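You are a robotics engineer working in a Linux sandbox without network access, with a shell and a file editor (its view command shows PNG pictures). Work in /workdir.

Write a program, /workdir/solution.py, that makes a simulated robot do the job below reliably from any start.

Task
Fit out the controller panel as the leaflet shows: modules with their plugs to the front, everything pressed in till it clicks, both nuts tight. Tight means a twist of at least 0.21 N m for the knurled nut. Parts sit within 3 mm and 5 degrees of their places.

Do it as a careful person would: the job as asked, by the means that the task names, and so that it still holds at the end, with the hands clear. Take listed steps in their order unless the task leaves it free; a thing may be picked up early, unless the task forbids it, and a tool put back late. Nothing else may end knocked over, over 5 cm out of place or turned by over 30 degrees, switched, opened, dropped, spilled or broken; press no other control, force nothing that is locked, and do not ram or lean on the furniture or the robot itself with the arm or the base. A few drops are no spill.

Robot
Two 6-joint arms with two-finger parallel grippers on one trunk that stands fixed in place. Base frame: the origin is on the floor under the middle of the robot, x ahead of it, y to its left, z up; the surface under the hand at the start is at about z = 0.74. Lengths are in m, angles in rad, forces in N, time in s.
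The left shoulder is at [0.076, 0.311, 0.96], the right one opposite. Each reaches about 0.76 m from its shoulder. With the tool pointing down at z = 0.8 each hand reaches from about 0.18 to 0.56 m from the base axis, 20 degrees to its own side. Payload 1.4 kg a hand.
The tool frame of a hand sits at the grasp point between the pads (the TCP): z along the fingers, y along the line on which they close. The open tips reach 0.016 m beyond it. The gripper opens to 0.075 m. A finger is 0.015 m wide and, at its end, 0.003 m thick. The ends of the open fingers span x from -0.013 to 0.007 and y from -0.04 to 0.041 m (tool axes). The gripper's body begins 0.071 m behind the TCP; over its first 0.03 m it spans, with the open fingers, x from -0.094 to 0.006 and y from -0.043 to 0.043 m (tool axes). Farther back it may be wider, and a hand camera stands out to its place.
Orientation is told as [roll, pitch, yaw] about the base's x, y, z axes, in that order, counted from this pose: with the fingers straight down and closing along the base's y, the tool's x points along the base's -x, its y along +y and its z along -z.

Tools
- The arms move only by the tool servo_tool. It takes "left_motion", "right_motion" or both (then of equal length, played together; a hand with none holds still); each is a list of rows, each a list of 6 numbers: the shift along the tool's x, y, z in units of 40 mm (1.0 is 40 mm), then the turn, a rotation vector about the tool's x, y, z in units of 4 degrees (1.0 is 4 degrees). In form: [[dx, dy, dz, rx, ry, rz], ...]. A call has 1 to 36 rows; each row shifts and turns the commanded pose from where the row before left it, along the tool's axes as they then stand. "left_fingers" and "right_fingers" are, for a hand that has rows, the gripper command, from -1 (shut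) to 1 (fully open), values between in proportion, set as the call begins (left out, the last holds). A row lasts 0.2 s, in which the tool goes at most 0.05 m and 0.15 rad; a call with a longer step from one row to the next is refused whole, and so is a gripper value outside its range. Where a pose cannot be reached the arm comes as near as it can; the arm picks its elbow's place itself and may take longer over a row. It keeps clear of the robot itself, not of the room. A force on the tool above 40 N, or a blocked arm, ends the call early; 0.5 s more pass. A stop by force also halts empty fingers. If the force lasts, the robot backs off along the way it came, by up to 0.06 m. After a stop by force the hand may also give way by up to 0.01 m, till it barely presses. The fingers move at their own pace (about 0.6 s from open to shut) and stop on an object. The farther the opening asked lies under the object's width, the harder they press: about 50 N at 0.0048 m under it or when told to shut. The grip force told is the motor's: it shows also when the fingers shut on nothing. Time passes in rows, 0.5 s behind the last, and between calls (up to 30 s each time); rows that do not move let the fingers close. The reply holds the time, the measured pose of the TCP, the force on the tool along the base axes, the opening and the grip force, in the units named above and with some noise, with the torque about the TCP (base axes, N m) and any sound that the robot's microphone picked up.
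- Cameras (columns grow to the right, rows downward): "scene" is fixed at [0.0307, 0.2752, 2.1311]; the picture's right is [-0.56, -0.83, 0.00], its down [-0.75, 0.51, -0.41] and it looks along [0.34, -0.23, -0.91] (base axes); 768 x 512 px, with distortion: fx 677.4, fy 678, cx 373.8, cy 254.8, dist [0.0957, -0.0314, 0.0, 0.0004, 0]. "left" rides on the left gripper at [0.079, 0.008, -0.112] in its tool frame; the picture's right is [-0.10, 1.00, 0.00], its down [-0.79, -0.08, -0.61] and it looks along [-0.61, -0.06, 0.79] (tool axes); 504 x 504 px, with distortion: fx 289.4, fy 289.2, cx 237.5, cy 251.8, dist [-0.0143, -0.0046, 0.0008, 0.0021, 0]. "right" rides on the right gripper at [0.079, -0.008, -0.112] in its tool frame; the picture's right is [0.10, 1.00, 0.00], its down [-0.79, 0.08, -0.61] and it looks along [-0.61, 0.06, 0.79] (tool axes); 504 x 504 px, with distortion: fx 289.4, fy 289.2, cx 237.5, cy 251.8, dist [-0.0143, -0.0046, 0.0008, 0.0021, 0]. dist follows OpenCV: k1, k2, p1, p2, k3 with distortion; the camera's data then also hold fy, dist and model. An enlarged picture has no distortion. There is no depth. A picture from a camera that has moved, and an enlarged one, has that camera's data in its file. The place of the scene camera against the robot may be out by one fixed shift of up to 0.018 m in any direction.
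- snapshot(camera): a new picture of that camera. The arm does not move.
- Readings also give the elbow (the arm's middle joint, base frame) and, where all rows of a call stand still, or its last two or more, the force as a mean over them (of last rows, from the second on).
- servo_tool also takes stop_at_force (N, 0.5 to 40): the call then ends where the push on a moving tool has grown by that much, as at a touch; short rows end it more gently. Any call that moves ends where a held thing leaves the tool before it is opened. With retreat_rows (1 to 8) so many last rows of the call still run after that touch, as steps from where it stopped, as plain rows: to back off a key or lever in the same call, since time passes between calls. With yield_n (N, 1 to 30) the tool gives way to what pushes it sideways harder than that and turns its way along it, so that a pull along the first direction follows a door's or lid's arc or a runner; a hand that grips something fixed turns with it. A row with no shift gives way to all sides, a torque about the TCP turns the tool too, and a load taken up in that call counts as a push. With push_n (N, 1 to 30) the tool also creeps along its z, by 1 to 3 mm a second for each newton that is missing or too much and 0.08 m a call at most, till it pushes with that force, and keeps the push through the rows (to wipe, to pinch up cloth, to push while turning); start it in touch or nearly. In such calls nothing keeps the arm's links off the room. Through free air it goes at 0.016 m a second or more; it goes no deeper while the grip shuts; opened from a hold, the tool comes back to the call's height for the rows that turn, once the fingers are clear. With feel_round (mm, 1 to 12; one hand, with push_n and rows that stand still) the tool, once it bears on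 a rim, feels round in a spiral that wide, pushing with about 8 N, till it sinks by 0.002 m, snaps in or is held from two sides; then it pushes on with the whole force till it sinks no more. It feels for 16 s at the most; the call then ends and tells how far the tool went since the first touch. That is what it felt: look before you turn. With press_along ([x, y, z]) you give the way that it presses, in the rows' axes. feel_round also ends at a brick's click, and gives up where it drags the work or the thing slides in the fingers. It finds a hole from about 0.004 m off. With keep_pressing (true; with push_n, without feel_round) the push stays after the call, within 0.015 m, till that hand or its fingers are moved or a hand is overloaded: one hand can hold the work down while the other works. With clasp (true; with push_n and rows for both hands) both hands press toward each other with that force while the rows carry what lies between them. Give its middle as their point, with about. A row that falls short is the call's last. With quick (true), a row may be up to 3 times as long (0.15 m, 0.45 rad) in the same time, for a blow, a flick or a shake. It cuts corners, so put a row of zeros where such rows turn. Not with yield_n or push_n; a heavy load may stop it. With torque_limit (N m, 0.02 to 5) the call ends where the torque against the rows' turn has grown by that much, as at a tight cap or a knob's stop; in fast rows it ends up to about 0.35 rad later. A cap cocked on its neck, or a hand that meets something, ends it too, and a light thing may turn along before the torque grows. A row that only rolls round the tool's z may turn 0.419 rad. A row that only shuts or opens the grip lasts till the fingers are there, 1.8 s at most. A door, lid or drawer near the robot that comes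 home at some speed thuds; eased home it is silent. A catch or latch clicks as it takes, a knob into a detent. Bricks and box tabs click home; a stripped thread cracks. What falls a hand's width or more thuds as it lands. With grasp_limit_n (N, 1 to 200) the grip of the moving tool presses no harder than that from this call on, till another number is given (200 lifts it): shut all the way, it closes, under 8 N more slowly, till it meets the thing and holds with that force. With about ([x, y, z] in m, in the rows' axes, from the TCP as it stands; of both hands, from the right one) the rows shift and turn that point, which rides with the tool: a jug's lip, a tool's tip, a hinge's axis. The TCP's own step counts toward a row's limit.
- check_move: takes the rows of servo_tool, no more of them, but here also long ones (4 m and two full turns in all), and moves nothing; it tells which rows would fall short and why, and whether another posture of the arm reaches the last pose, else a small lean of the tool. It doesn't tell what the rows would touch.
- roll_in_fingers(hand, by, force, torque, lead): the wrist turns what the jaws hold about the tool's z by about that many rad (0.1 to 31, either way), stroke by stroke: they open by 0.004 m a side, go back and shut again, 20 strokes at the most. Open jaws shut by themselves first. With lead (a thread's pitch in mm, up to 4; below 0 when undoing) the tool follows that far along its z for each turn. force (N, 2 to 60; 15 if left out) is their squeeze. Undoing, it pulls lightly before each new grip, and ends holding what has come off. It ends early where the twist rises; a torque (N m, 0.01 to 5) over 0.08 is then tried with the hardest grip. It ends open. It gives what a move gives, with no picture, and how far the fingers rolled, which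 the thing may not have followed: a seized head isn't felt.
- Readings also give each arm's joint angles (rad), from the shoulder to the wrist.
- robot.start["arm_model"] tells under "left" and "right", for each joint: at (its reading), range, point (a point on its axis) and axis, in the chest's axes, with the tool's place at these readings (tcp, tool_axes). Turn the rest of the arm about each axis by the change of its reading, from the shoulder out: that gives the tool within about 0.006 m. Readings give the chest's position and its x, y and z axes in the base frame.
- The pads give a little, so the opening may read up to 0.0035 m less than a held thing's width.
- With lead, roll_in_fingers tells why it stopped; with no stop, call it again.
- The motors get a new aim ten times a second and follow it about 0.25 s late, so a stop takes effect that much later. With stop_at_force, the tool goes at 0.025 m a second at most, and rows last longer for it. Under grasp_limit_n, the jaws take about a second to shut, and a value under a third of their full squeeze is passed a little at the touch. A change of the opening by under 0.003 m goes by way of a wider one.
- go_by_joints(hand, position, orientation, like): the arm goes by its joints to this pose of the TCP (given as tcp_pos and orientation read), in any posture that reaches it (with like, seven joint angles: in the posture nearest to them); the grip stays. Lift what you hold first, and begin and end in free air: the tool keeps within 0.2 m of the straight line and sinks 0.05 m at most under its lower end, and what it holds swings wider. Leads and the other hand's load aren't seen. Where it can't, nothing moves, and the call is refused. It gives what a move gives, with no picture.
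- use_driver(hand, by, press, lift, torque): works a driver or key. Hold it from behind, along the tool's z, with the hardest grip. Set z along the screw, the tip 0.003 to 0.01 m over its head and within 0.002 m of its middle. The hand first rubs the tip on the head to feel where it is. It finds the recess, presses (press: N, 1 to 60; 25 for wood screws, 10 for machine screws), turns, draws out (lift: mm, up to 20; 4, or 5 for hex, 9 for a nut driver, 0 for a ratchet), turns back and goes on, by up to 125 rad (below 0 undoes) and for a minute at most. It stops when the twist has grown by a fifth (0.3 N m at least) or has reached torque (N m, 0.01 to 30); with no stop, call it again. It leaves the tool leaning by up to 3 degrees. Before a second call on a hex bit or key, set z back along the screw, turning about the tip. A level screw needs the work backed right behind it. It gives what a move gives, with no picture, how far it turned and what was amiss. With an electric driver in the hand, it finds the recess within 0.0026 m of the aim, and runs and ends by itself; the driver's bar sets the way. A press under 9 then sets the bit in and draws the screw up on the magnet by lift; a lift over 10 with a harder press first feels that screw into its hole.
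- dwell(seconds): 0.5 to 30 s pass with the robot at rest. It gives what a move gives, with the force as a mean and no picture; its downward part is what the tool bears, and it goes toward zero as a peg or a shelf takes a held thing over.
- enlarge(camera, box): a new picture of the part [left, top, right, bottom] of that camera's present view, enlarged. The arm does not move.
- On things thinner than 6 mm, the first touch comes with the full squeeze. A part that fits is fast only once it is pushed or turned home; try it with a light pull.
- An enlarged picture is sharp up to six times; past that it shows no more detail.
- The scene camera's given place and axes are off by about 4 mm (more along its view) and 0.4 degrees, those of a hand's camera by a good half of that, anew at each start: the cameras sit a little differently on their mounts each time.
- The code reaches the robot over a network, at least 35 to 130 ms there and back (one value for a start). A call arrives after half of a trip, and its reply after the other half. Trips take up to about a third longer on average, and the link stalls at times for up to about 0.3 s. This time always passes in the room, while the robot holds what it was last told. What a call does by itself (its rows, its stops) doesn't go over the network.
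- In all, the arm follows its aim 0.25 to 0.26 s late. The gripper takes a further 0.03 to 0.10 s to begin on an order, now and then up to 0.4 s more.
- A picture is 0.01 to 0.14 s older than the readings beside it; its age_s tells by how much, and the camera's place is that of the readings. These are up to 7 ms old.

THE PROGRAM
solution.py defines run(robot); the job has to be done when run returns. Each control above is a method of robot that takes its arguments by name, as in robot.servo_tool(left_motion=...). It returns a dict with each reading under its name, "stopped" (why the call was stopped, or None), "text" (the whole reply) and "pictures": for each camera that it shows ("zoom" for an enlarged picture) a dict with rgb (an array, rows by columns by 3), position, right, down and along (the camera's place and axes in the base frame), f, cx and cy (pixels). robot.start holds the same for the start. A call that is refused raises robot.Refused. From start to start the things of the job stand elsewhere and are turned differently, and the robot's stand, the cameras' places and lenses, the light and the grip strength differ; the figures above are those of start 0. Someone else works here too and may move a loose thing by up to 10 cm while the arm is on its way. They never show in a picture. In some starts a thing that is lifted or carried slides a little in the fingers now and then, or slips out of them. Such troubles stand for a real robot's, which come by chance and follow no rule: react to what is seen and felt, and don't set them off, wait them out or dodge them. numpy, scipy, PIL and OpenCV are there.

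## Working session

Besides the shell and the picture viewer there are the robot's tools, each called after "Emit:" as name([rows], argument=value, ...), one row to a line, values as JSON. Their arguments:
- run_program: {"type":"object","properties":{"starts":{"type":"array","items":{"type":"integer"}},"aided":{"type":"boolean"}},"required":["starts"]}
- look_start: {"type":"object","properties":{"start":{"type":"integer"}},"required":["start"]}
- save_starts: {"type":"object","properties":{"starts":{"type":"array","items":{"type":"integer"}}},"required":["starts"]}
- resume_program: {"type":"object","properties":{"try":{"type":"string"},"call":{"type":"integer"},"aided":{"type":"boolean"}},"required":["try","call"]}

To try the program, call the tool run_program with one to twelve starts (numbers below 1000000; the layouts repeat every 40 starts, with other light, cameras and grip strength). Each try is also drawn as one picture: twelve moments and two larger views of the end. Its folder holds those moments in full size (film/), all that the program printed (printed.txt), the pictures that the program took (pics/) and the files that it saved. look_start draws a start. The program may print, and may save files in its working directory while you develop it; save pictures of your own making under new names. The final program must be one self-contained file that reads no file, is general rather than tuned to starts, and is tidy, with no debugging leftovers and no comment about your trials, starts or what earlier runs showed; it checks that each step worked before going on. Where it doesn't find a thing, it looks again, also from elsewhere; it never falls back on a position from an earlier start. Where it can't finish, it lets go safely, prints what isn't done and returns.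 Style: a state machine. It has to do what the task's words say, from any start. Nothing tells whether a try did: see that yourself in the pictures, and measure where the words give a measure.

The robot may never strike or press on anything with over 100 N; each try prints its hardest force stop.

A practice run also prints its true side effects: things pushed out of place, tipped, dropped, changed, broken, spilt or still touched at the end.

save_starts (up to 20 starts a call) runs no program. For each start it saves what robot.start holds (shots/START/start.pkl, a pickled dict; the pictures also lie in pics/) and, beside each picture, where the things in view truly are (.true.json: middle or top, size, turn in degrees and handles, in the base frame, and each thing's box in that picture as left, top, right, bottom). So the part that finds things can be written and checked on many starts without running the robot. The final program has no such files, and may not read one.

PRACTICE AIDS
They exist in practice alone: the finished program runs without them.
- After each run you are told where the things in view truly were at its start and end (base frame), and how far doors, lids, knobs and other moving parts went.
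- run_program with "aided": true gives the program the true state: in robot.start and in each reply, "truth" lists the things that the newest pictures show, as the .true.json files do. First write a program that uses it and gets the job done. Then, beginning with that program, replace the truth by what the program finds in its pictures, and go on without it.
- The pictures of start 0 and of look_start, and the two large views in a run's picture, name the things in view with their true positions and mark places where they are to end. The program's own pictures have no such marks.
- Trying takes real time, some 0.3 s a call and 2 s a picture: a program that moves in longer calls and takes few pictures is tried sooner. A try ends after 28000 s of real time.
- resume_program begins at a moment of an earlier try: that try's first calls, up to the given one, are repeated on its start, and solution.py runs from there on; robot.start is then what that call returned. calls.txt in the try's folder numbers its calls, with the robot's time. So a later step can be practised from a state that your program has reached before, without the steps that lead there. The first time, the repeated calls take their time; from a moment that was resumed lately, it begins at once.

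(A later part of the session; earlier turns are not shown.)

Emit:
run_program(starts=[20,21,22,23,24,25,26,27,28,29,165,9])

```text
start 20: the program ran to its end; ended at 1476 s after 816 calls; force stops 0; side effects: none; picture: runs/031_start20/film.png
truly, at the start (base frame, m): hold-down bar middle [0.675, -0.251, 0.754], turned -90.0 degrees; power module middle [0.559, 0.245, 0.772], turned -53.0 degrees; processor module middle [0.751, 0.289, 0.772], turned -79.0 degrees; safety module middle [0.555, 0.386, 0.772], turned -107.0 degrees; input module middle [0.672, 0.275, 0.772], turned -83.0 degrees; output module middle [0.557, 0.321, 0.772], turned -67.0 degrees; terminal plug middle [0.48, 0.363, 0.754], turned -90.0 degrees; terminal plug middle [0.48, 0.287, 0.754], turned -90.0 degrees; terminal plug middle [0.48, 0.401, 0.754], turned -90.0 degrees; terminal plug middle [0.48, 0.325, 0.754], turned -90.0 degrees; terminal plug middle [0.48, 0.249, 0.754], turned -90.0 degrees; plug-in relay middle [0.418, -0.052, 0.76], turned -75.0 degrees; plug-in relay middle [0.516, -0.233, 0.76], turned -78.0 degrees; plug-in relay middle [0.37, -0.152, 0.76], turned -99.0 degrees; plug-in relay middle [0.398, -0.306, 0.76], turned -80.0 degrees; blade fuse middle [0.565, -0.225, 0.759], turned -90.0 degrees
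truly, at the end (base frame, m): hold-down bar middle [0.526, 0.081, 0.798], turned 90.0 degrees; power module middle [0.617, 0.092, 0.779], turned -90.0 degrees; processor module middle [0.617, 0.061, 0.779], turned -91.0 degrees; safety module middle [0.617, 0.03, 0.779], turned -90.0 degrees; input module middle [0.617, -0.001, 0.779], turned -90.0 degrees; output module middle [0.617, -0.032, 0.779], turned -90.0 degrees; terminal plug middle [0.605, 0.093, 0.816], turned -90.0 degrees; terminal plug middle [0.605, 0.061, 0.816], turned -90.0 degrees; terminal plug middle [0.605, 0.03, 0.816], turned -90.0 degrees; terminal plug middle [0.605, -0.001, 0.816], turned -90.0 degrees; terminal plug middle [0.605, -0.032, 0.816], turned -89.0 degrees; plug-in relay middle [0.527, 0.126, 0.774], turned -91.0 degrees; plug-in relay middle [0.527, 0.095, 0.774], turned 90.0 degrees; plug-in relay middle [0.527, 0.036, 0.774], turned -90.0 degrees; plug-in relay middle [0.527, 0.066, 0.774], turned 90.0 degrees; blade fuse middle [0.527, -0.042, 0.767], turned -90.0 degrees
A nut stands a twist that reads 0.58 N m.
A nut stands a twist that reads 0.59 N m.
The panel is fitted out.

start 21: the program ran to its end; ended at 1871 s after 1051 calls; force stops 1, the hardest at 40 N; side effects: none; picture: runs/031_start21/film.png
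truly, at the start (base frame, m): hold-down bar middle [0.71, -0.126, 0.744], turned -96.0 degrees; power module middle [0.589, 0.254, 0.772], turned -94.0 degrees; processor module middle [0.728, 0.354, 0.772], turned -77.0 degrees; safety module middle [0.558, 0.425, 0.772], turned -77.0 degrees; input module middle [0.692, 0.278, 0.772], turned -96.0 degrees; output module middle [0.556, 0.316, 0.772], turned -72.0 degrees; terminal plug middle [0.48, 0.363, 0.754], turned -90.0 degrees; terminal plug middle [0.48, 0.287, 0.754], turned -90.0 degrees; terminal plug middle [0.48, 0.401, 0.754], turned -90.0 degrees; terminal plug middle [0.48, 0.325, 0.754], turned -90.0 degrees; terminal plug middle [0.48, 0.249, 0.754], turned -90.0 degrees; plug-in relay middle [0.373, -0.118, 0.76], turned -110.0 degrees; plug-in relay middle [0.459, -0.18, 0.76], turned -110.0 degrees; plug-in relay middle [0.375, -0.264, 0.76], turned -87.0 degrees; plug-in relay middle [0.428, -0.335, 0.76], turned -61.0 degrees; blade fuse middle [0.565, -0.225, 0.759], turned -90.0 degrees
truly, at the end (base frame, m): hold-down bar middle [0.527, 0.08, 0.798], turned -90.0 degrees; power module middle [0.617, 0.092, 0.779], turned -90.0 degrees; processor module middle [0.617, 0.061, 0.779], turned -90.0 degrees; safety module middle [0.617, 0.03, 0.779], turned -90.0 degrees; input module middle [0.617, -0.001, 0.779], turned -91.0 degrees; output module middle [0.616, -0.032, 0.78], turned -90.0 degrees; terminal plug middle [0.605, 0.092, 0.816], turned -91.0 degrees; terminal plug middle [0.605, 0.062, 0.816], turned -90.0 degrees; terminal plug middle [0.605, 0.031, 0.816], turned -90.0 degrees; terminal plug middle [0.605, 0.0, 0.816], turned -90.0 degrees; terminal plug middle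 [0.603, -0.032, 0.817], turned -89.0 degrees; plug-in relay middle [0.527, 0.125, 0.775], turned -90.0 degrees; plug-in relay middle [0.527, 0.066, 0.775], turned -90.0 degrees; plug-in relay middle [0.527, 0.036, 0.775], turned 91.0 degrees; plug-in relay middle [0.527, 0.095, 0.774], turned 90.0 degrees; blade fuse middle [0.527, -0.042, 0.767], turned -90.0 degrees
approach: stopped in row 4 (right hand): the held thing left the tool; the commanded pose is now the measured one
A nut stands a twist that reads 0.60 N m.
pick: stopped in row 5 (right hand): the force on the tool passed its limit at 40 N (the readings are from after the stop); the commanded pose is now the measured one
screw: stopped in row 18 (right hand): the held thing left the tool; the commanded pose is now the measured one
A nut stands a twist that reads 0.65 N m.
The panel is fitted out.

start 22: the program ran to its end; ended at 1603 s after 900 calls; force stops 0; side effects: none; picture: runs/031_start22/film.png
truly, at the start (base frame, m): hold-down bar middle [0.655, -0.233, 0.754], turned -90.0 degrees; power module middle [0.581, 0.23, 0.772], turned -71.0 degrees; processor module middle [0.767, 0.235, 0.772], turned -71.0 degrees; safety module middle [0.678, 0.356, 0.772], turned -97.0 degrees; input module middle [0.676, 0.275, 0.772], turned -96.0 degrees; output module middle [0.568, 0.301, 0.772], turned -68.0 degrees; terminal plug middle [0.48, 0.363, 0.754], turned -90.0 degrees; terminal plug middle [0.48, 0.287, 0.754], turned -90.0 degrees; terminal plug middle [0.48, 0.401, 0.754], turned -90.0 degrees; terminal plug middle [0.48, 0.325, 0.754], turned -90.0 degrees; terminal plug middle [0.48, 0.249, 0.754], turned -90.0 degrees; plug-in relay middle [0.363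, -0.132, 0.76], turned -115.0 degrees; plug-in relay middle [0.387, -0.233, 0.76], turned -80.0 degrees; plug-in relay middle [0.488, -0.267, 0.76], turned -101.0 degrees; plug-in relay middle [0.397, -0.284, 0.76], turned -115.0 degrees; blade fuse middle [0.565, -0.225, 0.759], turned -90.0 degrees
truly, at the end (base frame, m): hold-down bar middle [0.526, 0.081, 0.798], turned -90.0 degrees; power module middle [0.617, 0.092, 0.779], turned -90.0 degrees; processor module middle [0.617, 0.061, 0.779], turned -90.0 degrees; safety module middle [0.617, 0.03, 0.779], turned -90.0 degrees; input module middle [0.617, -0.001, 0.779], turned -90.0 degrees; output module middle [0.617, -0.032, 0.779], turned -90.0 degrees; terminal plug middle [0.605, 0.093, 0.816], turned -90.0 degrees; terminal plug middle [0.605, 0.061, 0.816], turned -91.0 degrees; terminal plug middle [0.605, 0.031, 0.816], turned -90.0 degrees; terminal plug middle [0.604, -0.001, 0.817], turned -89.0 degrees; terminal plug middle [0.604, -0.032, 0.817], turned -90.0 degrees; plug-in relay middle [0.527, 0.126, 0.774], turned -90.0 degrees; plug-in relay middle [0.527, 0.066, 0.774], turned -91.0 degrees; plug-in relay middle [0.527, 0.036, 0.775], turned -89.0 degrees; plug-in relay middle [0.527, 0.096, 0.774], turned -90.0 degrees; blade fuse middle [0.527, -0.042, 0.767], turned -90.0 degrees
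pick: the part slipped out of the fingers
hover: the part slipped out of the fingers
A nut stands a twist that reads 0.61 N m.
A nut stands a twist that reads 0.60 N m.
The panel is fitted out.

start 23: the program ran to its end; ended at 1450 s after 826 calls; force stops 0; side effects: none; picture: runs/031_start23/film.png
truly, at the start (base frame, m): hold-down bar middle [0.66, -0.235, 0.754], turned -90.0 degrees; power module middle [0.538, 0.255, 0.772], turned -79.0 degrees; processor module middle [0.663, 0.323, 0.772], turned -105.0 degrees; safety module middle [0.602, 0.431, 0.772], turned -100.0 degrees; input module middle [0.75, 0.191, 0.772], turned -82.0 degrees; output module middle [0.584, 0.362, 0.772], turned -129.0 degrees; terminal plug middle [0.48, 0.363, 0.754], turned -90.0 degrees; terminal plug middle [0.48, 0.401, 0.754], turned -90.0 degrees; terminal plug middle [0.48, 0.249, 0.754], turned -90.0 degrees; plug-in relay middle [0.383, -0.074, 0.76], turned -109.0 degrees; plug-in relay middle [0.421, -0.246, 0.76], turned -86.0 degrees; plug-in relay middle [0.363, -0.278, 0.76], turned -89.0 degrees; plug-in relay middle [0.475, -0.257, 0.76], turned -105.0 degrees; blade fuse middle [0.565, -0.225, 0.759], turned -90.0 degrees; blade fuse middle [0.565, -0.263, 0.759], turned -90.0 degrees; blade fuse middle [0.565, -0.187, 0.759], turned -90.0 degrees
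truly, at the end (base frame, m): hold-down bar middle [0.526, 0.081, 0.798], turned -90.0 degrees; power module middle [0.617, 0.092, 0.779], turned -90.0 degrees; processor module middle [0.617, 0.061, 0.779], turned -90.0 degrees; safety module middle [0.617, 0.03, 0.779], turned -90.0 degrees; input module middle [0.617, -0.001, 0.779], turned -90.0 degrees; output module middle [0.617, -0.032, 0.779], turned -90.0 degrees; terminal plug middle [0.605, 0.092, 0.816], turned -91.0 degrees; terminal plug middle [0.605, 0.061, 0.816], turned -91.0 degrees; terminal plug middle [0.605, 0.03, 0.816], turned -88.0 degrees; terminal plug middle [0.605, -0.001, 0.816], turned -90.0 degrees; terminal plug middle [0.605, -0.032, 0.816], turned -90.0 degrees; plug-in relay middle [0.527, 0.126, 0.774], turned -90.0 degrees; plug-in relay middle [0.527, 0.066, 0.775], turned -90.0 degrees; plug-in relay middle [0.527, 0.036, 0.774], turned -90.0 degrees; plug-in relay middle [0.527, 0.096, 0.774], turned -90.0 degrees; blade fuse middle [0.527, -0.042, 0.767], turned -90.0 degrees
A nut stands a twist that reads 0.65 N m.
screw: out of reach
A nut stands a twist that reads 0.61 N m.
The panel is fitted out.

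start 24: the program ran to its end; ended at 1430 s after 790 calls; force stops 0; side effects: none; picture: runs/031_start24/film.png
truly, at the start (base frame, m): hold-down bar middle [0.679, -0.222, 0.754], turned -101.0 degrees; power module middle [0.557, 0.252, 0.772], turned -66.0 degrees; processor module middle [0.664, 0.329, 0.772], turned -125.0 degrees; safety module middle [0.628, 0.431, 0.772], turned -104.0 degrees; input module middle [0.643, 0.216, 0.772], turned -90.0 degrees; output module middle [0.563, 0.346, 0.772], turned -122.0 degrees; terminal plug middle [0.48, 0.363, 0.754], turned -90.0 degrees; terminal plug middle [0.48, 0.287, 0.754], turned -90.0 degrees; terminal plug middle [0.48, 0.401, 0.754], turned -90.0 degrees; terminal plug middle [0.48, 0.325, 0.754], turned -90.0 degrees; terminal plug middle [0.48, 0.249, 0.754], turned -90.0 degrees; plug-in relay middle [0.423, -0.129, 0.76], turned -116.0 degrees; plug-in relay middle [0.416, -0.245, 0.76], turned -111.0 degrees; plug-in relay middle [0.481, -0.256, 0.76], turned -97.0 degrees; plug-in relay middle [0.479, -0.331, 0.76], turned -117.0 degrees; blade fuse middle [0.565, -0.225, 0.759], turned -90.0 degrees
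truly, at the end (base frame, m): hold-down bar middle [0.526, 0.081, 0.798], turned -90.0 degrees; power module middle [0.617, 0.093, 0.779], turned -90.0 degrees; processor module middle [0.617, 0.061, 0.779], turned -90.0 degrees; safety module middle [0.617, 0.03, 0.779], turned -90.0 degrees; input module middle [0.617, -0.001, 0.779], turned -90.0 degrees; output module middle [0.617, -0.032, 0.779], turned -90.0 degrees; terminal plug middle [0.605, 0.094, 0.816], turned -91.0 degrees; terminal plug middle [0.605, 0.061, 0.816], turned -89.0 degrees; terminal plug middle [0.605, 0.03, 0.816], turned -90.0 degrees; terminal plug middle [0.604, -0.001, 0.816], turned -91.0 degrees; terminal plug middle [0.605, -0.032, 0.816], turned -91.0 degrees; plug-in relay middle [0.527, 0.126, 0.774], turned -90.0 degrees; plug-in relay middle [0.527, 0.096, 0.774], turned -90.0 degrees; plug-in relay middle [0.527, 0.035, 0.774], turned -90.0 degrees; plug-in relay middle [0.527, 0.066, 0.775], turned -90.0 degrees; blade fuse middle [0.527, -0.042, 0.767], turned -90.0 degrees
A nut stands a twist that reads 0.64 N m.
screw: out of reach
A nut stands a twist that reads 0.63 N m.
The panel is fitted out.

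start 25: the program ran to its end; ended at 1429 s after 766 calls; force stops 0; side effects: none; picture: runs/031_start25/film.png
truly, at the start (base frame, m): hold-down bar middle [0.671, -0.234, 0.754], turned -90.0 degrees; power module middle [0.574, 0.247, 0.772], turned -102.0 degrees; processor module middle [0.761, 0.245, 0.772], turned -127.0 degrees; safety module middle [0.584, 0.419, 0.772], turned -95.0 degrees; input module middle [0.667, 0.301, 0.772], turned -100.0 degrees; output module middle [0.545, 0.318, 0.772], turned -121.0 degrees; terminal plug middle [0.48, 0.363, 0.754], turned -90.0 degrees; terminal plug middle [0.48, 0.287, 0.754], turned -90.0 degrees; terminal plug middle [0.48, 0.401, 0.754], turned -90.0 degrees; terminal plug middle [0.48, 0.325, 0.754], turned -90.0 degrees; terminal plug middle [0.48, 0.249, 0.754], turned -90.0 degrees; plug-in relay middle [0.416, -0.105, 0.76], turned -97.0 degrees; plug-in relay middle [0.499, -0.207, 0.76], turned -76.0 degrees; plug-in relay middle [0.497, -0.249, 0.76], turned -87.0 degrees; plug-in relay middle [0.4, -0.309, 0.76], turned -103.0 degrees; blade fuse middle [0.565, -0.225, 0.759], turned -90.0 degrees
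truly, at the end (base frame, m): hold-down bar middle [0.526, 0.08, 0.798], turned -90.0 degrees; power module middle [0.617, 0.092, 0.779], turned -90.0 degrees; processor module middle [0.617, 0.061, 0.779], turned -90.0 degrees; safety module middle [0.617, 0.03, 0.779], turned -90.0 degrees; input module middle [0.617, -0.001, 0.779], turned -91.0 degrees; output module middle [0.617, -0.032, 0.779], turned -90.0 degrees; terminal plug middle [0.605, 0.093, 0.816], turned -91.0 degrees; terminal plug middle [0.605, 0.061, 0.816], turned -91.0 degrees; terminal plug middle [0.605, 0.03, 0.816], turned -91.0 degrees; terminal plug middle [0.604, -0.001, 0.817], turned -89.0 degrees; terminal plug middle [0.604, -0.033, 0.817], turned -89.0 degrees; plug-in relay middle [0.527, 0.126, 0.774], turned -90.0 degrees; plug-in relay middle [0.527, 0.066, 0.774], turned 90.0 degrees; plug-in relay middle [0.527, 0.036, 0.775], turned -90.0 degrees; plug-in relay middle [0.527, 0.096, 0.775], turned -90.0 degrees; blade fuse middle [0.527, -0.042, 0.767], turned -90.0 degrees
A nut stands a twist that reads 0.67 N m.
A nut stands a twist that reads 0.62 N m.
The panel is fitted out.

start 26: the program ran to its end; ended at 1546 s after 888 calls; force stops 0; side effects: none; picture: runs/031_start26/film.png
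truly, at the start (base frame, m): hold-down bar middle [0.66, -0.235, 0.754], turned -90.0 degrees; power module middle [0.54, 0.255, 0.772], turned -84.0 degrees; processor module middle [0.76, 0.212, 0.772], turned -64.0 degrees; safety module middle [0.683, 0.375, 0.772], turned -72.0 degrees; input module middle [0.674, 0.263, 0.772], turned -64.0 degrees; output module middle [0.55, 0.328, 0.772], turned -79.0 degrees; terminal plug middle [0.48, 0.363, 0.754], turned -90.0 degrees; terminal plug middle [0.48, 0.287, 0.754], turned -90.0 degrees; terminal plug middle [0.48, 0.401, 0.754], turned -90.0 degrees; terminal plug middle [0.48, 0.325, 0.754], turned -90.0 degrees; terminal plug middle [0.48, 0.249, 0.754], turned -90.0 degrees; plug-in relay middle [0.419, -0.086, 0.76], turned -126.0 degrees; plug-in relay middle [0.483, -0.171, 0.76], turned -82.0 degrees; plug-in relay middle [0.387, -0.226, 0.76], turned -114.0 degrees; plug-in relay middle [0.468, -0.233, 0.76], turned -48.0 degrees; blade fuse middle [0.565, -0.225, 0.759], turned -90.0 degrees
truly, at the end (base frame, m): hold-down bar middle [0.527, 0.08, 0.798], turned -90.0 degrees; power module middle [0.617, 0.092, 0.779], turned -90.0 degrees; processor module middle [0.617, 0.061, 0.779], turned -90.0 degrees; safety module middle [0.617, 0.03, 0.779], turned -90.0 degrees; input module middle [0.617, -0.001, 0.779], turned -90.0 degrees; output module middle [0.617, -0.032, 0.779], turned -90.0 degrees; terminal plug middle [0.605, 0.092, 0.816], turned -91.0 degrees; terminal plug middle [0.605, 0.061, 0.816], turned -90.0 degrees; terminal plug middle [0.605, 0.03, 0.816], turned -91.0 degrees; terminal plug middle [0.605, -0.001, 0.816], turned -90.0 degrees; terminal plug middle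 [0.605, -0.032, 0.817], turned -89.0 degrees; plug-in relay middle [0.527, 0.126, 0.774], turned -90.0 degrees; plug-in relay middle [0.527, 0.066, 0.774], turned -90.0 degrees; plug-in relay middle [0.527, 0.036, 0.775], turned -89.0 degrees; plug-in relay middle [0.527, 0.096, 0.774], turned 90.0 degrees; blade fuse middle [0.527, -0.042, 0.767], turned -90.0 degrees
screw: stopped in row 21 (left hand): the held thing left the tool; the commanded pose is now the measured one
A nut stands a twist that reads 0.60 N m.
screw: stopped in row 9 (right hand): the held thing left the tool; the commanded pose is now the measured one
screw: stopped in row 13 (right hand): the held thing left the tool; the commanded pose is now the measured one
A nut stands a twist that reads 0.62 N m.
The panel is fitted out.

start 27: the program ran to its end; ended at 1787 s after 974 calls; force stops 4, the hardest at 40 N; side effects: none; picture: runs/031_start27/film.png
truly, at the start (base frame, m): hold-down bar middle [0.677, -0.236, 0.754], turned -86.0 degrees; power module middle [0.561, 0.249, 0.772], turned -95.0 degrees; processor module middle [0.669, 0.378, 0.772], turned -87.0 degrees; safety module middle [0.58, 0.413, 0.772], turned -61.0 degrees; input module middle [0.784, 0.179, 0.772], turned -54.0 degrees; output module middle [0.57, 0.318, 0.772], turned -86.0 degrees; terminal plug middle [0.48, 0.363, 0.754], turned -90.0 degrees; terminal plug middle [0.48, 0.287, 0.754], turned -90.0 degrees; terminal plug middle [0.48, 0.401, 0.754], turned -90.0 degrees; terminal plug middle [0.48, 0.325, 0.754], turned -90.0 degrees; terminal plug middle [0.48, 0.249, 0.754], turned -90.0 degrees; plug-in relay middle [0.501, -0.187, 0.76], turned -71.0 degrees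; plug-in relay middle [0.42, -0.165, 0.76], turned -88.0 degrees; plug-in relay middle [0.431, -0.22, 0.76], turned -116.0 degrees; plug-in relay middle [0.365, -0.249, 0.76], turned -52.0 degrees; blade fuse middle [0.565, -0.225, 0.759], turned -90.0 degrees
truly, at the end (base frame, m): hold-down bar middle [0.526, 0.081, 0.798], turned -90.0 degrees; power module middle [0.617, 0.092, 0.779], turned -90.0 degrees; processor module middle [0.617, 0.061, 0.779], turned -90.0 degrees; safety module middle [0.617, 0.03, 0.779], turned -90.0 degrees; input module middle [0.617, -0.001, 0.779], turned -90.0 degrees; output module middle [0.617, -0.032, 0.779], turned -90.0 degrees; terminal plug middle [0.605, 0.092, 0.816], turned -90.0 degrees; terminal plug middle [0.605, 0.061, 0.816], turned -91.0 degrees; terminal plug middle [0.605, 0.03, 0.816], turned -90.0 degrees; terminal plug middle [0.604, -0.001, 0.816], turned -89.0 degrees; terminal plug middle [0.605, -0.032, 0.816], turned -90.0 degrees; plug-in relay middle [0.527, 0.036, 0.775], turned 90.0 degrees; plug-in relay middle [0.527, 0.066, 0.774], turned -90.0 degrees; plug-in relay middle [0.527, 0.126, 0.775], turned -90.0 degrees; plug-in relay middle [0.527, 0.096, 0.774], turned 90.0 degrees; blade fuse middle [0.527, -0.042, 0.767], turned -90.0 degrees
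pick: the part slipped out of the fingers
land: stopped in row 5 (right hand): the force on the tool passed its limit at 40 N (the readings are from after the stop); the commanded pose is now the measured one
land: stopped in row 5 (right hand): the force on the tool passed its limit at 40 N (the readings are from after the stop); the commanded pose is now the measured one
back_off: stopped in row 2 (right hand): the force on the tool passed its limit at 40 N (the readings are from after the stop); the commanded pose is now the measured one
push: stopped in row 3 (right hand): the force on the tool passed its limit at 40 N (the readings are from after the stop); the commanded pose is now the measured one
back_off: the arm was held up
A nut stands a twist that reads 0.68 N m.
screw: stopped in row 18 (right hand): the held thing left the tool; the commanded pose is now the measured one
A nut stands a twist that reads 0.62 N m.
The panel is fitted out.

start 28: the program ran to its end; ended at 1504 s after 837 calls; force stops 0; side effects: none; picture: runs/031_start28/film.png
truly, at the start (base frame, m): hold-down bar middle [0.627, -0.234, 0.749], turned -92.0 degrees; power module middle [0.563, 0.255, 0.772], turned -76.0 degrees; processor module middle [0.651, 0.351, 0.772], turned -101.0 degrees; safety module middle [0.567, 0.43, 0.772], turned -117.0 degrees; input module middle [0.694, 0.208, 0.772], turned -115.0 degrees; output module middle [0.662, 0.284, 0.772], turned -101.0 degrees; terminal plug middle [0.48, 0.363, 0.754], turned -90.0 degrees; terminal plug middle [0.48, 0.287, 0.754], turned -90.0 degrees; terminal plug middle [0.48, 0.401, 0.754], turned -90.0 degrees; terminal plug middle [0.48, 0.325, 0.754], turned -90.0 degrees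; terminal plug middle [0.48, 0.249, 0.754], turned -90.0 degrees; plug-in relay middle [0.398, -0.111, 0.76], turned -103.0 degrees; plug-in relay middle [0.38, -0.218, 0.76], turned -86.0 degrees; plug-in relay middle [0.454, -0.234, 0.76], turned -101.0 degrees; plug-in relay middle [0.563, -0.371, 0.76], turned -73.0 degrees; blade fuse middle [0.565, -0.225, 0.759], turned -90.0 degrees
truly, at the end (base frame, m): hold-down bar middle [0.527, 0.082, 0.798], turned -90.0 degrees; power module middle [0.617, 0.092, 0.779], turned -90.0 degrees; processor module middle [0.617, 0.061, 0.779], turned -90.0 degrees; safety module middle [0.617, 0.03, 0.779], turned -91.0 degrees; input module middle [0.617, -0.001, 0.779], turned -90.0 degrees; output module middle [0.617, -0.032, 0.779], turned -90.0 degrees; terminal plug middle [0.605, 0.093, 0.816], turned -91.0 degrees; terminal plug middle [0.605, 0.061, 0.816], turned -90.0 degrees; terminal plug middle [0.605, 0.031, 0.816], turned -90.0 degrees; terminal plug middle [0.605, -0.001, 0.816], turned -90.0 degrees; terminal plug middle [0.604, -0.033, 0.817], turned -90.0 degrees; plug-in relay middle [0.527, 0.126, 0.774], turned -90.0 degrees; plug-in relay middle [0.527, 0.096, 0.775], turned -90.0 degrees; plug-in relay middle [0.527, 0.036, 0.775], turned -90.0 degrees; plug-in relay middle [0.527, 0.066, 0.774], turned 90.0 degrees; blade fuse middle [0.527, -0.042, 0.767], turned -90.0 degrees
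screw: stopped in row 12 (left hand): the held thing left the tool; the commanded pose is now the measured one
A nut stands a twist that reads 0.55 N m.
screw: stopped in row 17 (left hand): the held thing left the tool; the commanded pose is now the measured one
A nut stands a twist that reads 0.61 N m.
The panel is fitted out.

start 29: the program ran to its end; ended at 1628 s after 865 calls; force stops 0; side effects: none; picture: runs/031_start29/film.png
truly, at the start (base frame, m): hold-down bar middle [0.668, -0.235, 0.754], turned -102.0 degrees; power module middle [0.547, 0.217, 0.772], turned -84.0 degrees; processor module middle [0.76, 0.252, 0.772], turned -96.0 degrees; safety module middle [0.682, 0.322, 0.772], turned -77.0 degrees; input module middle [0.641, 0.253, 0.772], turned -61.0 degrees; output module middle [0.587, 0.317, 0.772], turned -106.0 degrees; terminal plug middle [0.48, 0.363, 0.754], turned -90.0 degrees; terminal plug middle [0.48, 0.287, 0.754], turned -90.0 degrees; terminal plug middle [0.48, 0.401, 0.754], turned -90.0 degrees; terminal plug middle [0.48, 0.325, 0.754], turned -90.0 degrees; terminal plug middle [0.48, 0.249, 0.754], turned -90.0 degrees; plug-in relay middle [0.482, -0.175, 0.76], turned -128.0 degrees; plug-in relay middle [0.379, -0.181, 0.76], turned -98.0 degrees; plug-in relay middle [0.44, -0.255, 0.76], turned -111.0 degrees; plug-in relay middle [0.492, -0.341, 0.76], turned -87.0 degrees; blade fuse middle [0.565, -0.225, 0.759], turned -90.0 degrees
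truly, at the end (base frame, m): hold-down bar middle [0.527, 0.081, 0.798], turned 91.0 degrees; power module middle [0.617, 0.092, 0.779], turned -90.0 degrees; processor module middle [0.617, 0.061, 0.779], turned -90.0 degrees; safety module middle [0.617, 0.03, 0.779], turned -90.0 degrees; input module middle [0.617, -0.001, 0.779], turned -91.0 degrees; output module middle [0.617, -0.032, 0.779], turned -90.0 degrees; terminal plug middle [0.605, 0.092, 0.816], turned -91.0 degrees; terminal plug middle [0.605, 0.061, 0.816], turned -90.0 degrees; terminal plug middle [0.605, 0.03, 0.816], turned -90.0 degrees; terminal plug middle [0.604, 0.0, 0.817], turned -90.0 degrees; terminal plug middle [0.604, -0.032, 0.816], turned -89.0 degrees; plug-in relay middle [0.527, 0.036, 0.775], turned -90.0 degrees; plug-in relay middle [0.527, 0.096, 0.775], turned -90.0 degrees; plug-in relay middle [0.527, 0.126, 0.774], turned -91.0 degrees; plug-in relay middle [0.527, 0.066, 0.775], turned 89.0 degrees; blade fuse middle [0.527, -0.042, 0.767], turned -90.0 degrees
A nut stands a twist that reads 0.57 N m.
A nut stands a twist that reads 0.57 N m.
The panel is fitted out.

start 165: the program ran to its end; ended at 1387 s after 767 calls; force stops 0; side effects: none; picture: runs/031_start165/film.png
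truly, at the start (base frame, m): hold-down bar middle [0.667, -0.256, 0.754], turned -87.0 degrees; power module middle [0.557, 0.247, 0.772], turned -106.0 degrees; processor module middle [0.659, 0.318, 0.772], turned -86.0 degrees; safety module middle [0.579, 0.42, 0.772], turned -51.0 degrees; input module middle [0.648, 0.234, 0.772], turned -93.0 degrees; output module middle [0.563, 0.309, 0.772], turned -99.0 degrees; terminal plug middle [0.48, 0.363, 0.754], turned -90.0 degrees; terminal plug middle [0.48, 0.287, 0.754], turned -90.0 degrees; terminal plug middle [0.48, 0.401, 0.754], turned -90.0 degrees; terminal plug middle [0.48, 0.325, 0.754], turned -90.0 degrees; terminal plug middle [0.48, 0.249, 0.754], turned -90.0 degrees; plug-in relay middle [0.455, -0.176, 0.76], turned -74.0 degrees; plug-in relay middle [0.418, -0.13, 0.76], turned -104.0 degrees; plug-in relay middle [0.44, -0.264, 0.76], turned -86.0 degrees; plug-in relay middle [0.393, -0.215, 0.76], turned -89.0 degrees; blade fuse middle [0.565, -0.225, 0.759], turned -90.0 degrees
truly, at the end (base frame, m): hold-down bar middle [0.527, 0.08, 0.798], turned -90.0 degrees; power module middle [0.617, 0.092, 0.779], turned -90.0 degrees; processor module middle [0.617, 0.061, 0.779], turned -90.0 degrees; safety module middle [0.617, 0.03, 0.779], turned -90.0 degrees; input module middle [0.617, -0.001, 0.779], turned -90.0 degrees; output module middle [0.617, -0.032, 0.779], turned -90.0 degrees; terminal plug middle [0.605, 0.092, 0.816], turned -90.0 degrees; terminal plug middle [0.605, 0.061, 0.816], turned -90.0 degrees; terminal plug middle [0.604, 0.03, 0.816], turned -89.0 degrees; terminal plug middle [0.604, -0.001, 0.816], turned -90.0 degrees; terminal plug middle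 [0.605, -0.033, 0.816], turned -89.0 degrees; plug-in relay middle [0.527, 0.036, 0.774], turned 91.0 degrees; plug-in relay middle [0.527, 0.066, 0.774], turned -90.0 degrees; plug-in relay middle [0.527, 0.126, 0.775], turned -90.0 degrees; plug-in relay middle [0.527, 0.095, 0.774], turned -90.0 degrees; blade fuse middle [0.527, -0.042, 0.767], turned -90.0 degrees
A nut stands a twist that reads 0.66 N m.
A nut stands a twist that reads 0.58 N m.
The panel is fitted out.

start 9: the program ran to its end; ended at 1035 s after 716 calls; force stops 0; side effects: none; picture: runs/031_start9/film.png
truly, at the start (base frame, m): hold-down bar middle [0.663, -0.273, 0.754], turned -94.0 degrees; power module middle [0.581, 0.237, 0.772], turned -83.0 degrees; processor module middle [0.784, 0.317, 0.772], turned -116.0 degrees; safety module middle [0.644, 0.416, 0.772], turned -47.0 degrees; input module middle [0.745, 0.241, 0.772], turned -117.0 degrees; output module middle [0.561, 0.343, 0.772], turned -101.0 degrees; terminal plug middle [0.48, 0.363, 0.754], turned -90.0 degrees; terminal plug middle [0.48, 0.287, 0.754], turned -90.0 degrees; terminal plug middle [0.48, 0.401, 0.754], turned -90.0 degrees; terminal plug middle [0.48, 0.325, 0.754], turned -90.0 degrees; terminal plug middle [0.48, 0.249, 0.754], turned -90.0 degrees; plug-in relay middle [0.436, -0.117, 0.76], turned -108.0 degrees; plug-in relay middle [0.507, -0.221, 0.76], turned -70.0 degrees; plug-in relay middle [0.441, -0.302, 0.76], turned -83.0 degrees; plug-in relay middle [0.589, -0.386, 0.76], turned -113.0 degrees; blade fuse middle [0.565, -0.225, 0.759], turned -90.0 degrees
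truly, at the end (base frame, m): hold-down bar middle [0.63, -0.218, 0.765], turned -157.0 degrees; power module middle [0.581, 0.237, 0.772], turned -83.0 degrees; processor module middle [0.784, 0.317, 0.772], turned -116.0 degrees; safety module middle [0.644, 0.416, 0.772], turned -47.0 degrees; input module middle [0.745, 0.241, 0.772], turned -117.0 degrees; output module middle [0.561, 0.343, 0.772], turned -101.0 degrees; terminal plug middle [0.48, 0.363, 0.754], turned -90.0 degrees; terminal plug middle [0.48, 0.287, 0.754], turned -90.0 degrees; terminal plug middle [0.48, 0.401, 0.754], turned -90.0 degrees; terminal plug middle [0.48, 0.325, 0.754], turned -90.0 degrees; terminal plug middle [0.48, 0.249, 0.754], turned -90.0 degrees; plug-in relay middle [0.436, -0.117, 0.76], turned -108.0 degrees; plug-in relay middle [0.507, -0.221, 0.76], turned -70.0 degrees; plug-in relay middle [0.434, -0.342, 0.751], turned 67.0 degrees; plug-in relay middle [0.597, -0.423, 0.751], turned 130.0 degrees; blade fuse middle [0.565, -0.225, 0.759], turned -90.0 degrees
carry: the part slipped out of the fingers
carry: the part slipped out of the fingers
carry: the part slipped out of the fingers
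carry: the part slipped out of the fingers
carry: the part slipped out of the fingers
carry: the part slipped out of the fingers
carry: the part slipped out of the fingers
carry: the part slipped out of the fingers
carry: the part slipped out of the fingers
dev time limit
```

```bash
cd /workdir; ls runs | tail -15; cat build.py; grep -n -i "stop\|force" runs/031_start27/log.txt | head -60
```

```text
030_start89
030_start9
030_start96
031_start165
031_start20
031_start21
031_start22
031_start23
031_start24
031_start25
031_start26
031_start27
031_start28
031_start29
031_start9
import sys,glob
src=''.join(open(f).read() for f in sorted(glob.glob('/workdir/src/[a-y]_*.py')))
for extra in sys.argv[1:]: src+='\n\n'+open(extra).read()
compile(src,'solution.py','exec');open('/workdir/solution.py','w').write(src);print(len(src.split('\n')),'lines')
263:[236 391s]    >> servo_tool stopped in row 5 (right hand): the force on the tool passed its limit at 40 N (the readings are from after the stop); the commanded pose is now the measured one stopped in row 5 (right hand): the force on the tool passed its limit at 40 N (the readings are from after the stop); the commanded pose is now the measured one
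264:[236 391s]     TROUBLE stopped in row 5 (right hand): the force on the tool passed its limit at 40 N (the readings are from after the stop); the commanded pose is now the measured one
274:[245 404s]    >> servo_tool stopped in row 5 (right hand): the force on the tool passed its limit at 40 N (the readings are from after the stop); the commanded pose is now the measured one stopped in row 5 (right hand): the force on the tool passed its limit at 40 N (the readings are from after the stop); the commanded pose is now the measured one
275:[245 404s]     TROUBLE stopped in row 5 (right hand): the force on the tool passed its limit at 40 N (the readings are from after the stop); the commanded pose is now the measured one
284:[252 414s]    >> servo_tool stopped in row 2 (right hand): the force on the tool passed its limit at 40 N (the readings are from after the stop); the commanded pose is now the measured one stopped in row 2 (right hand): the force on the tool passed its limit at 40 N (the readings are from after the stop); the commanded pose is now the measured one
285:[252 414s]     TROUBLE stopped in row 2 (right hand): the force on the tool passed its limit at 40 N (the readings are from after the stop); the commanded pose is now the measured one
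337:[281 456s]    >> servo_tool stopped in row 3 (right hand): the force on the tool passed its limit at 40 N (the readings are from after the stop); the commanded pose is now the measured one stopped in row 3 (right hand): the force on the tool passed its limit at 40 N (the readings are from after the stop); the commanded pose is now the measured one
338:[281 456s]     TROUBLE stopped in row 3 (right hand): the force on the tool passed its limit at 40 N (the readings are from after the stop); the commanded pose is now the measured one
1296:[950 1743s]    >> servo_tool stopped in row 18 (right hand): the held thing left the tool; the commanded pose is now the measured one stopped in row 18 (right hand): the held thing left the tool; the commanded pose is now the measured one
1297:[950 1743s]     TROUBLE stopped in row 18 (right hand): the held thing left the tool; the commanded pose is now the measured one
```

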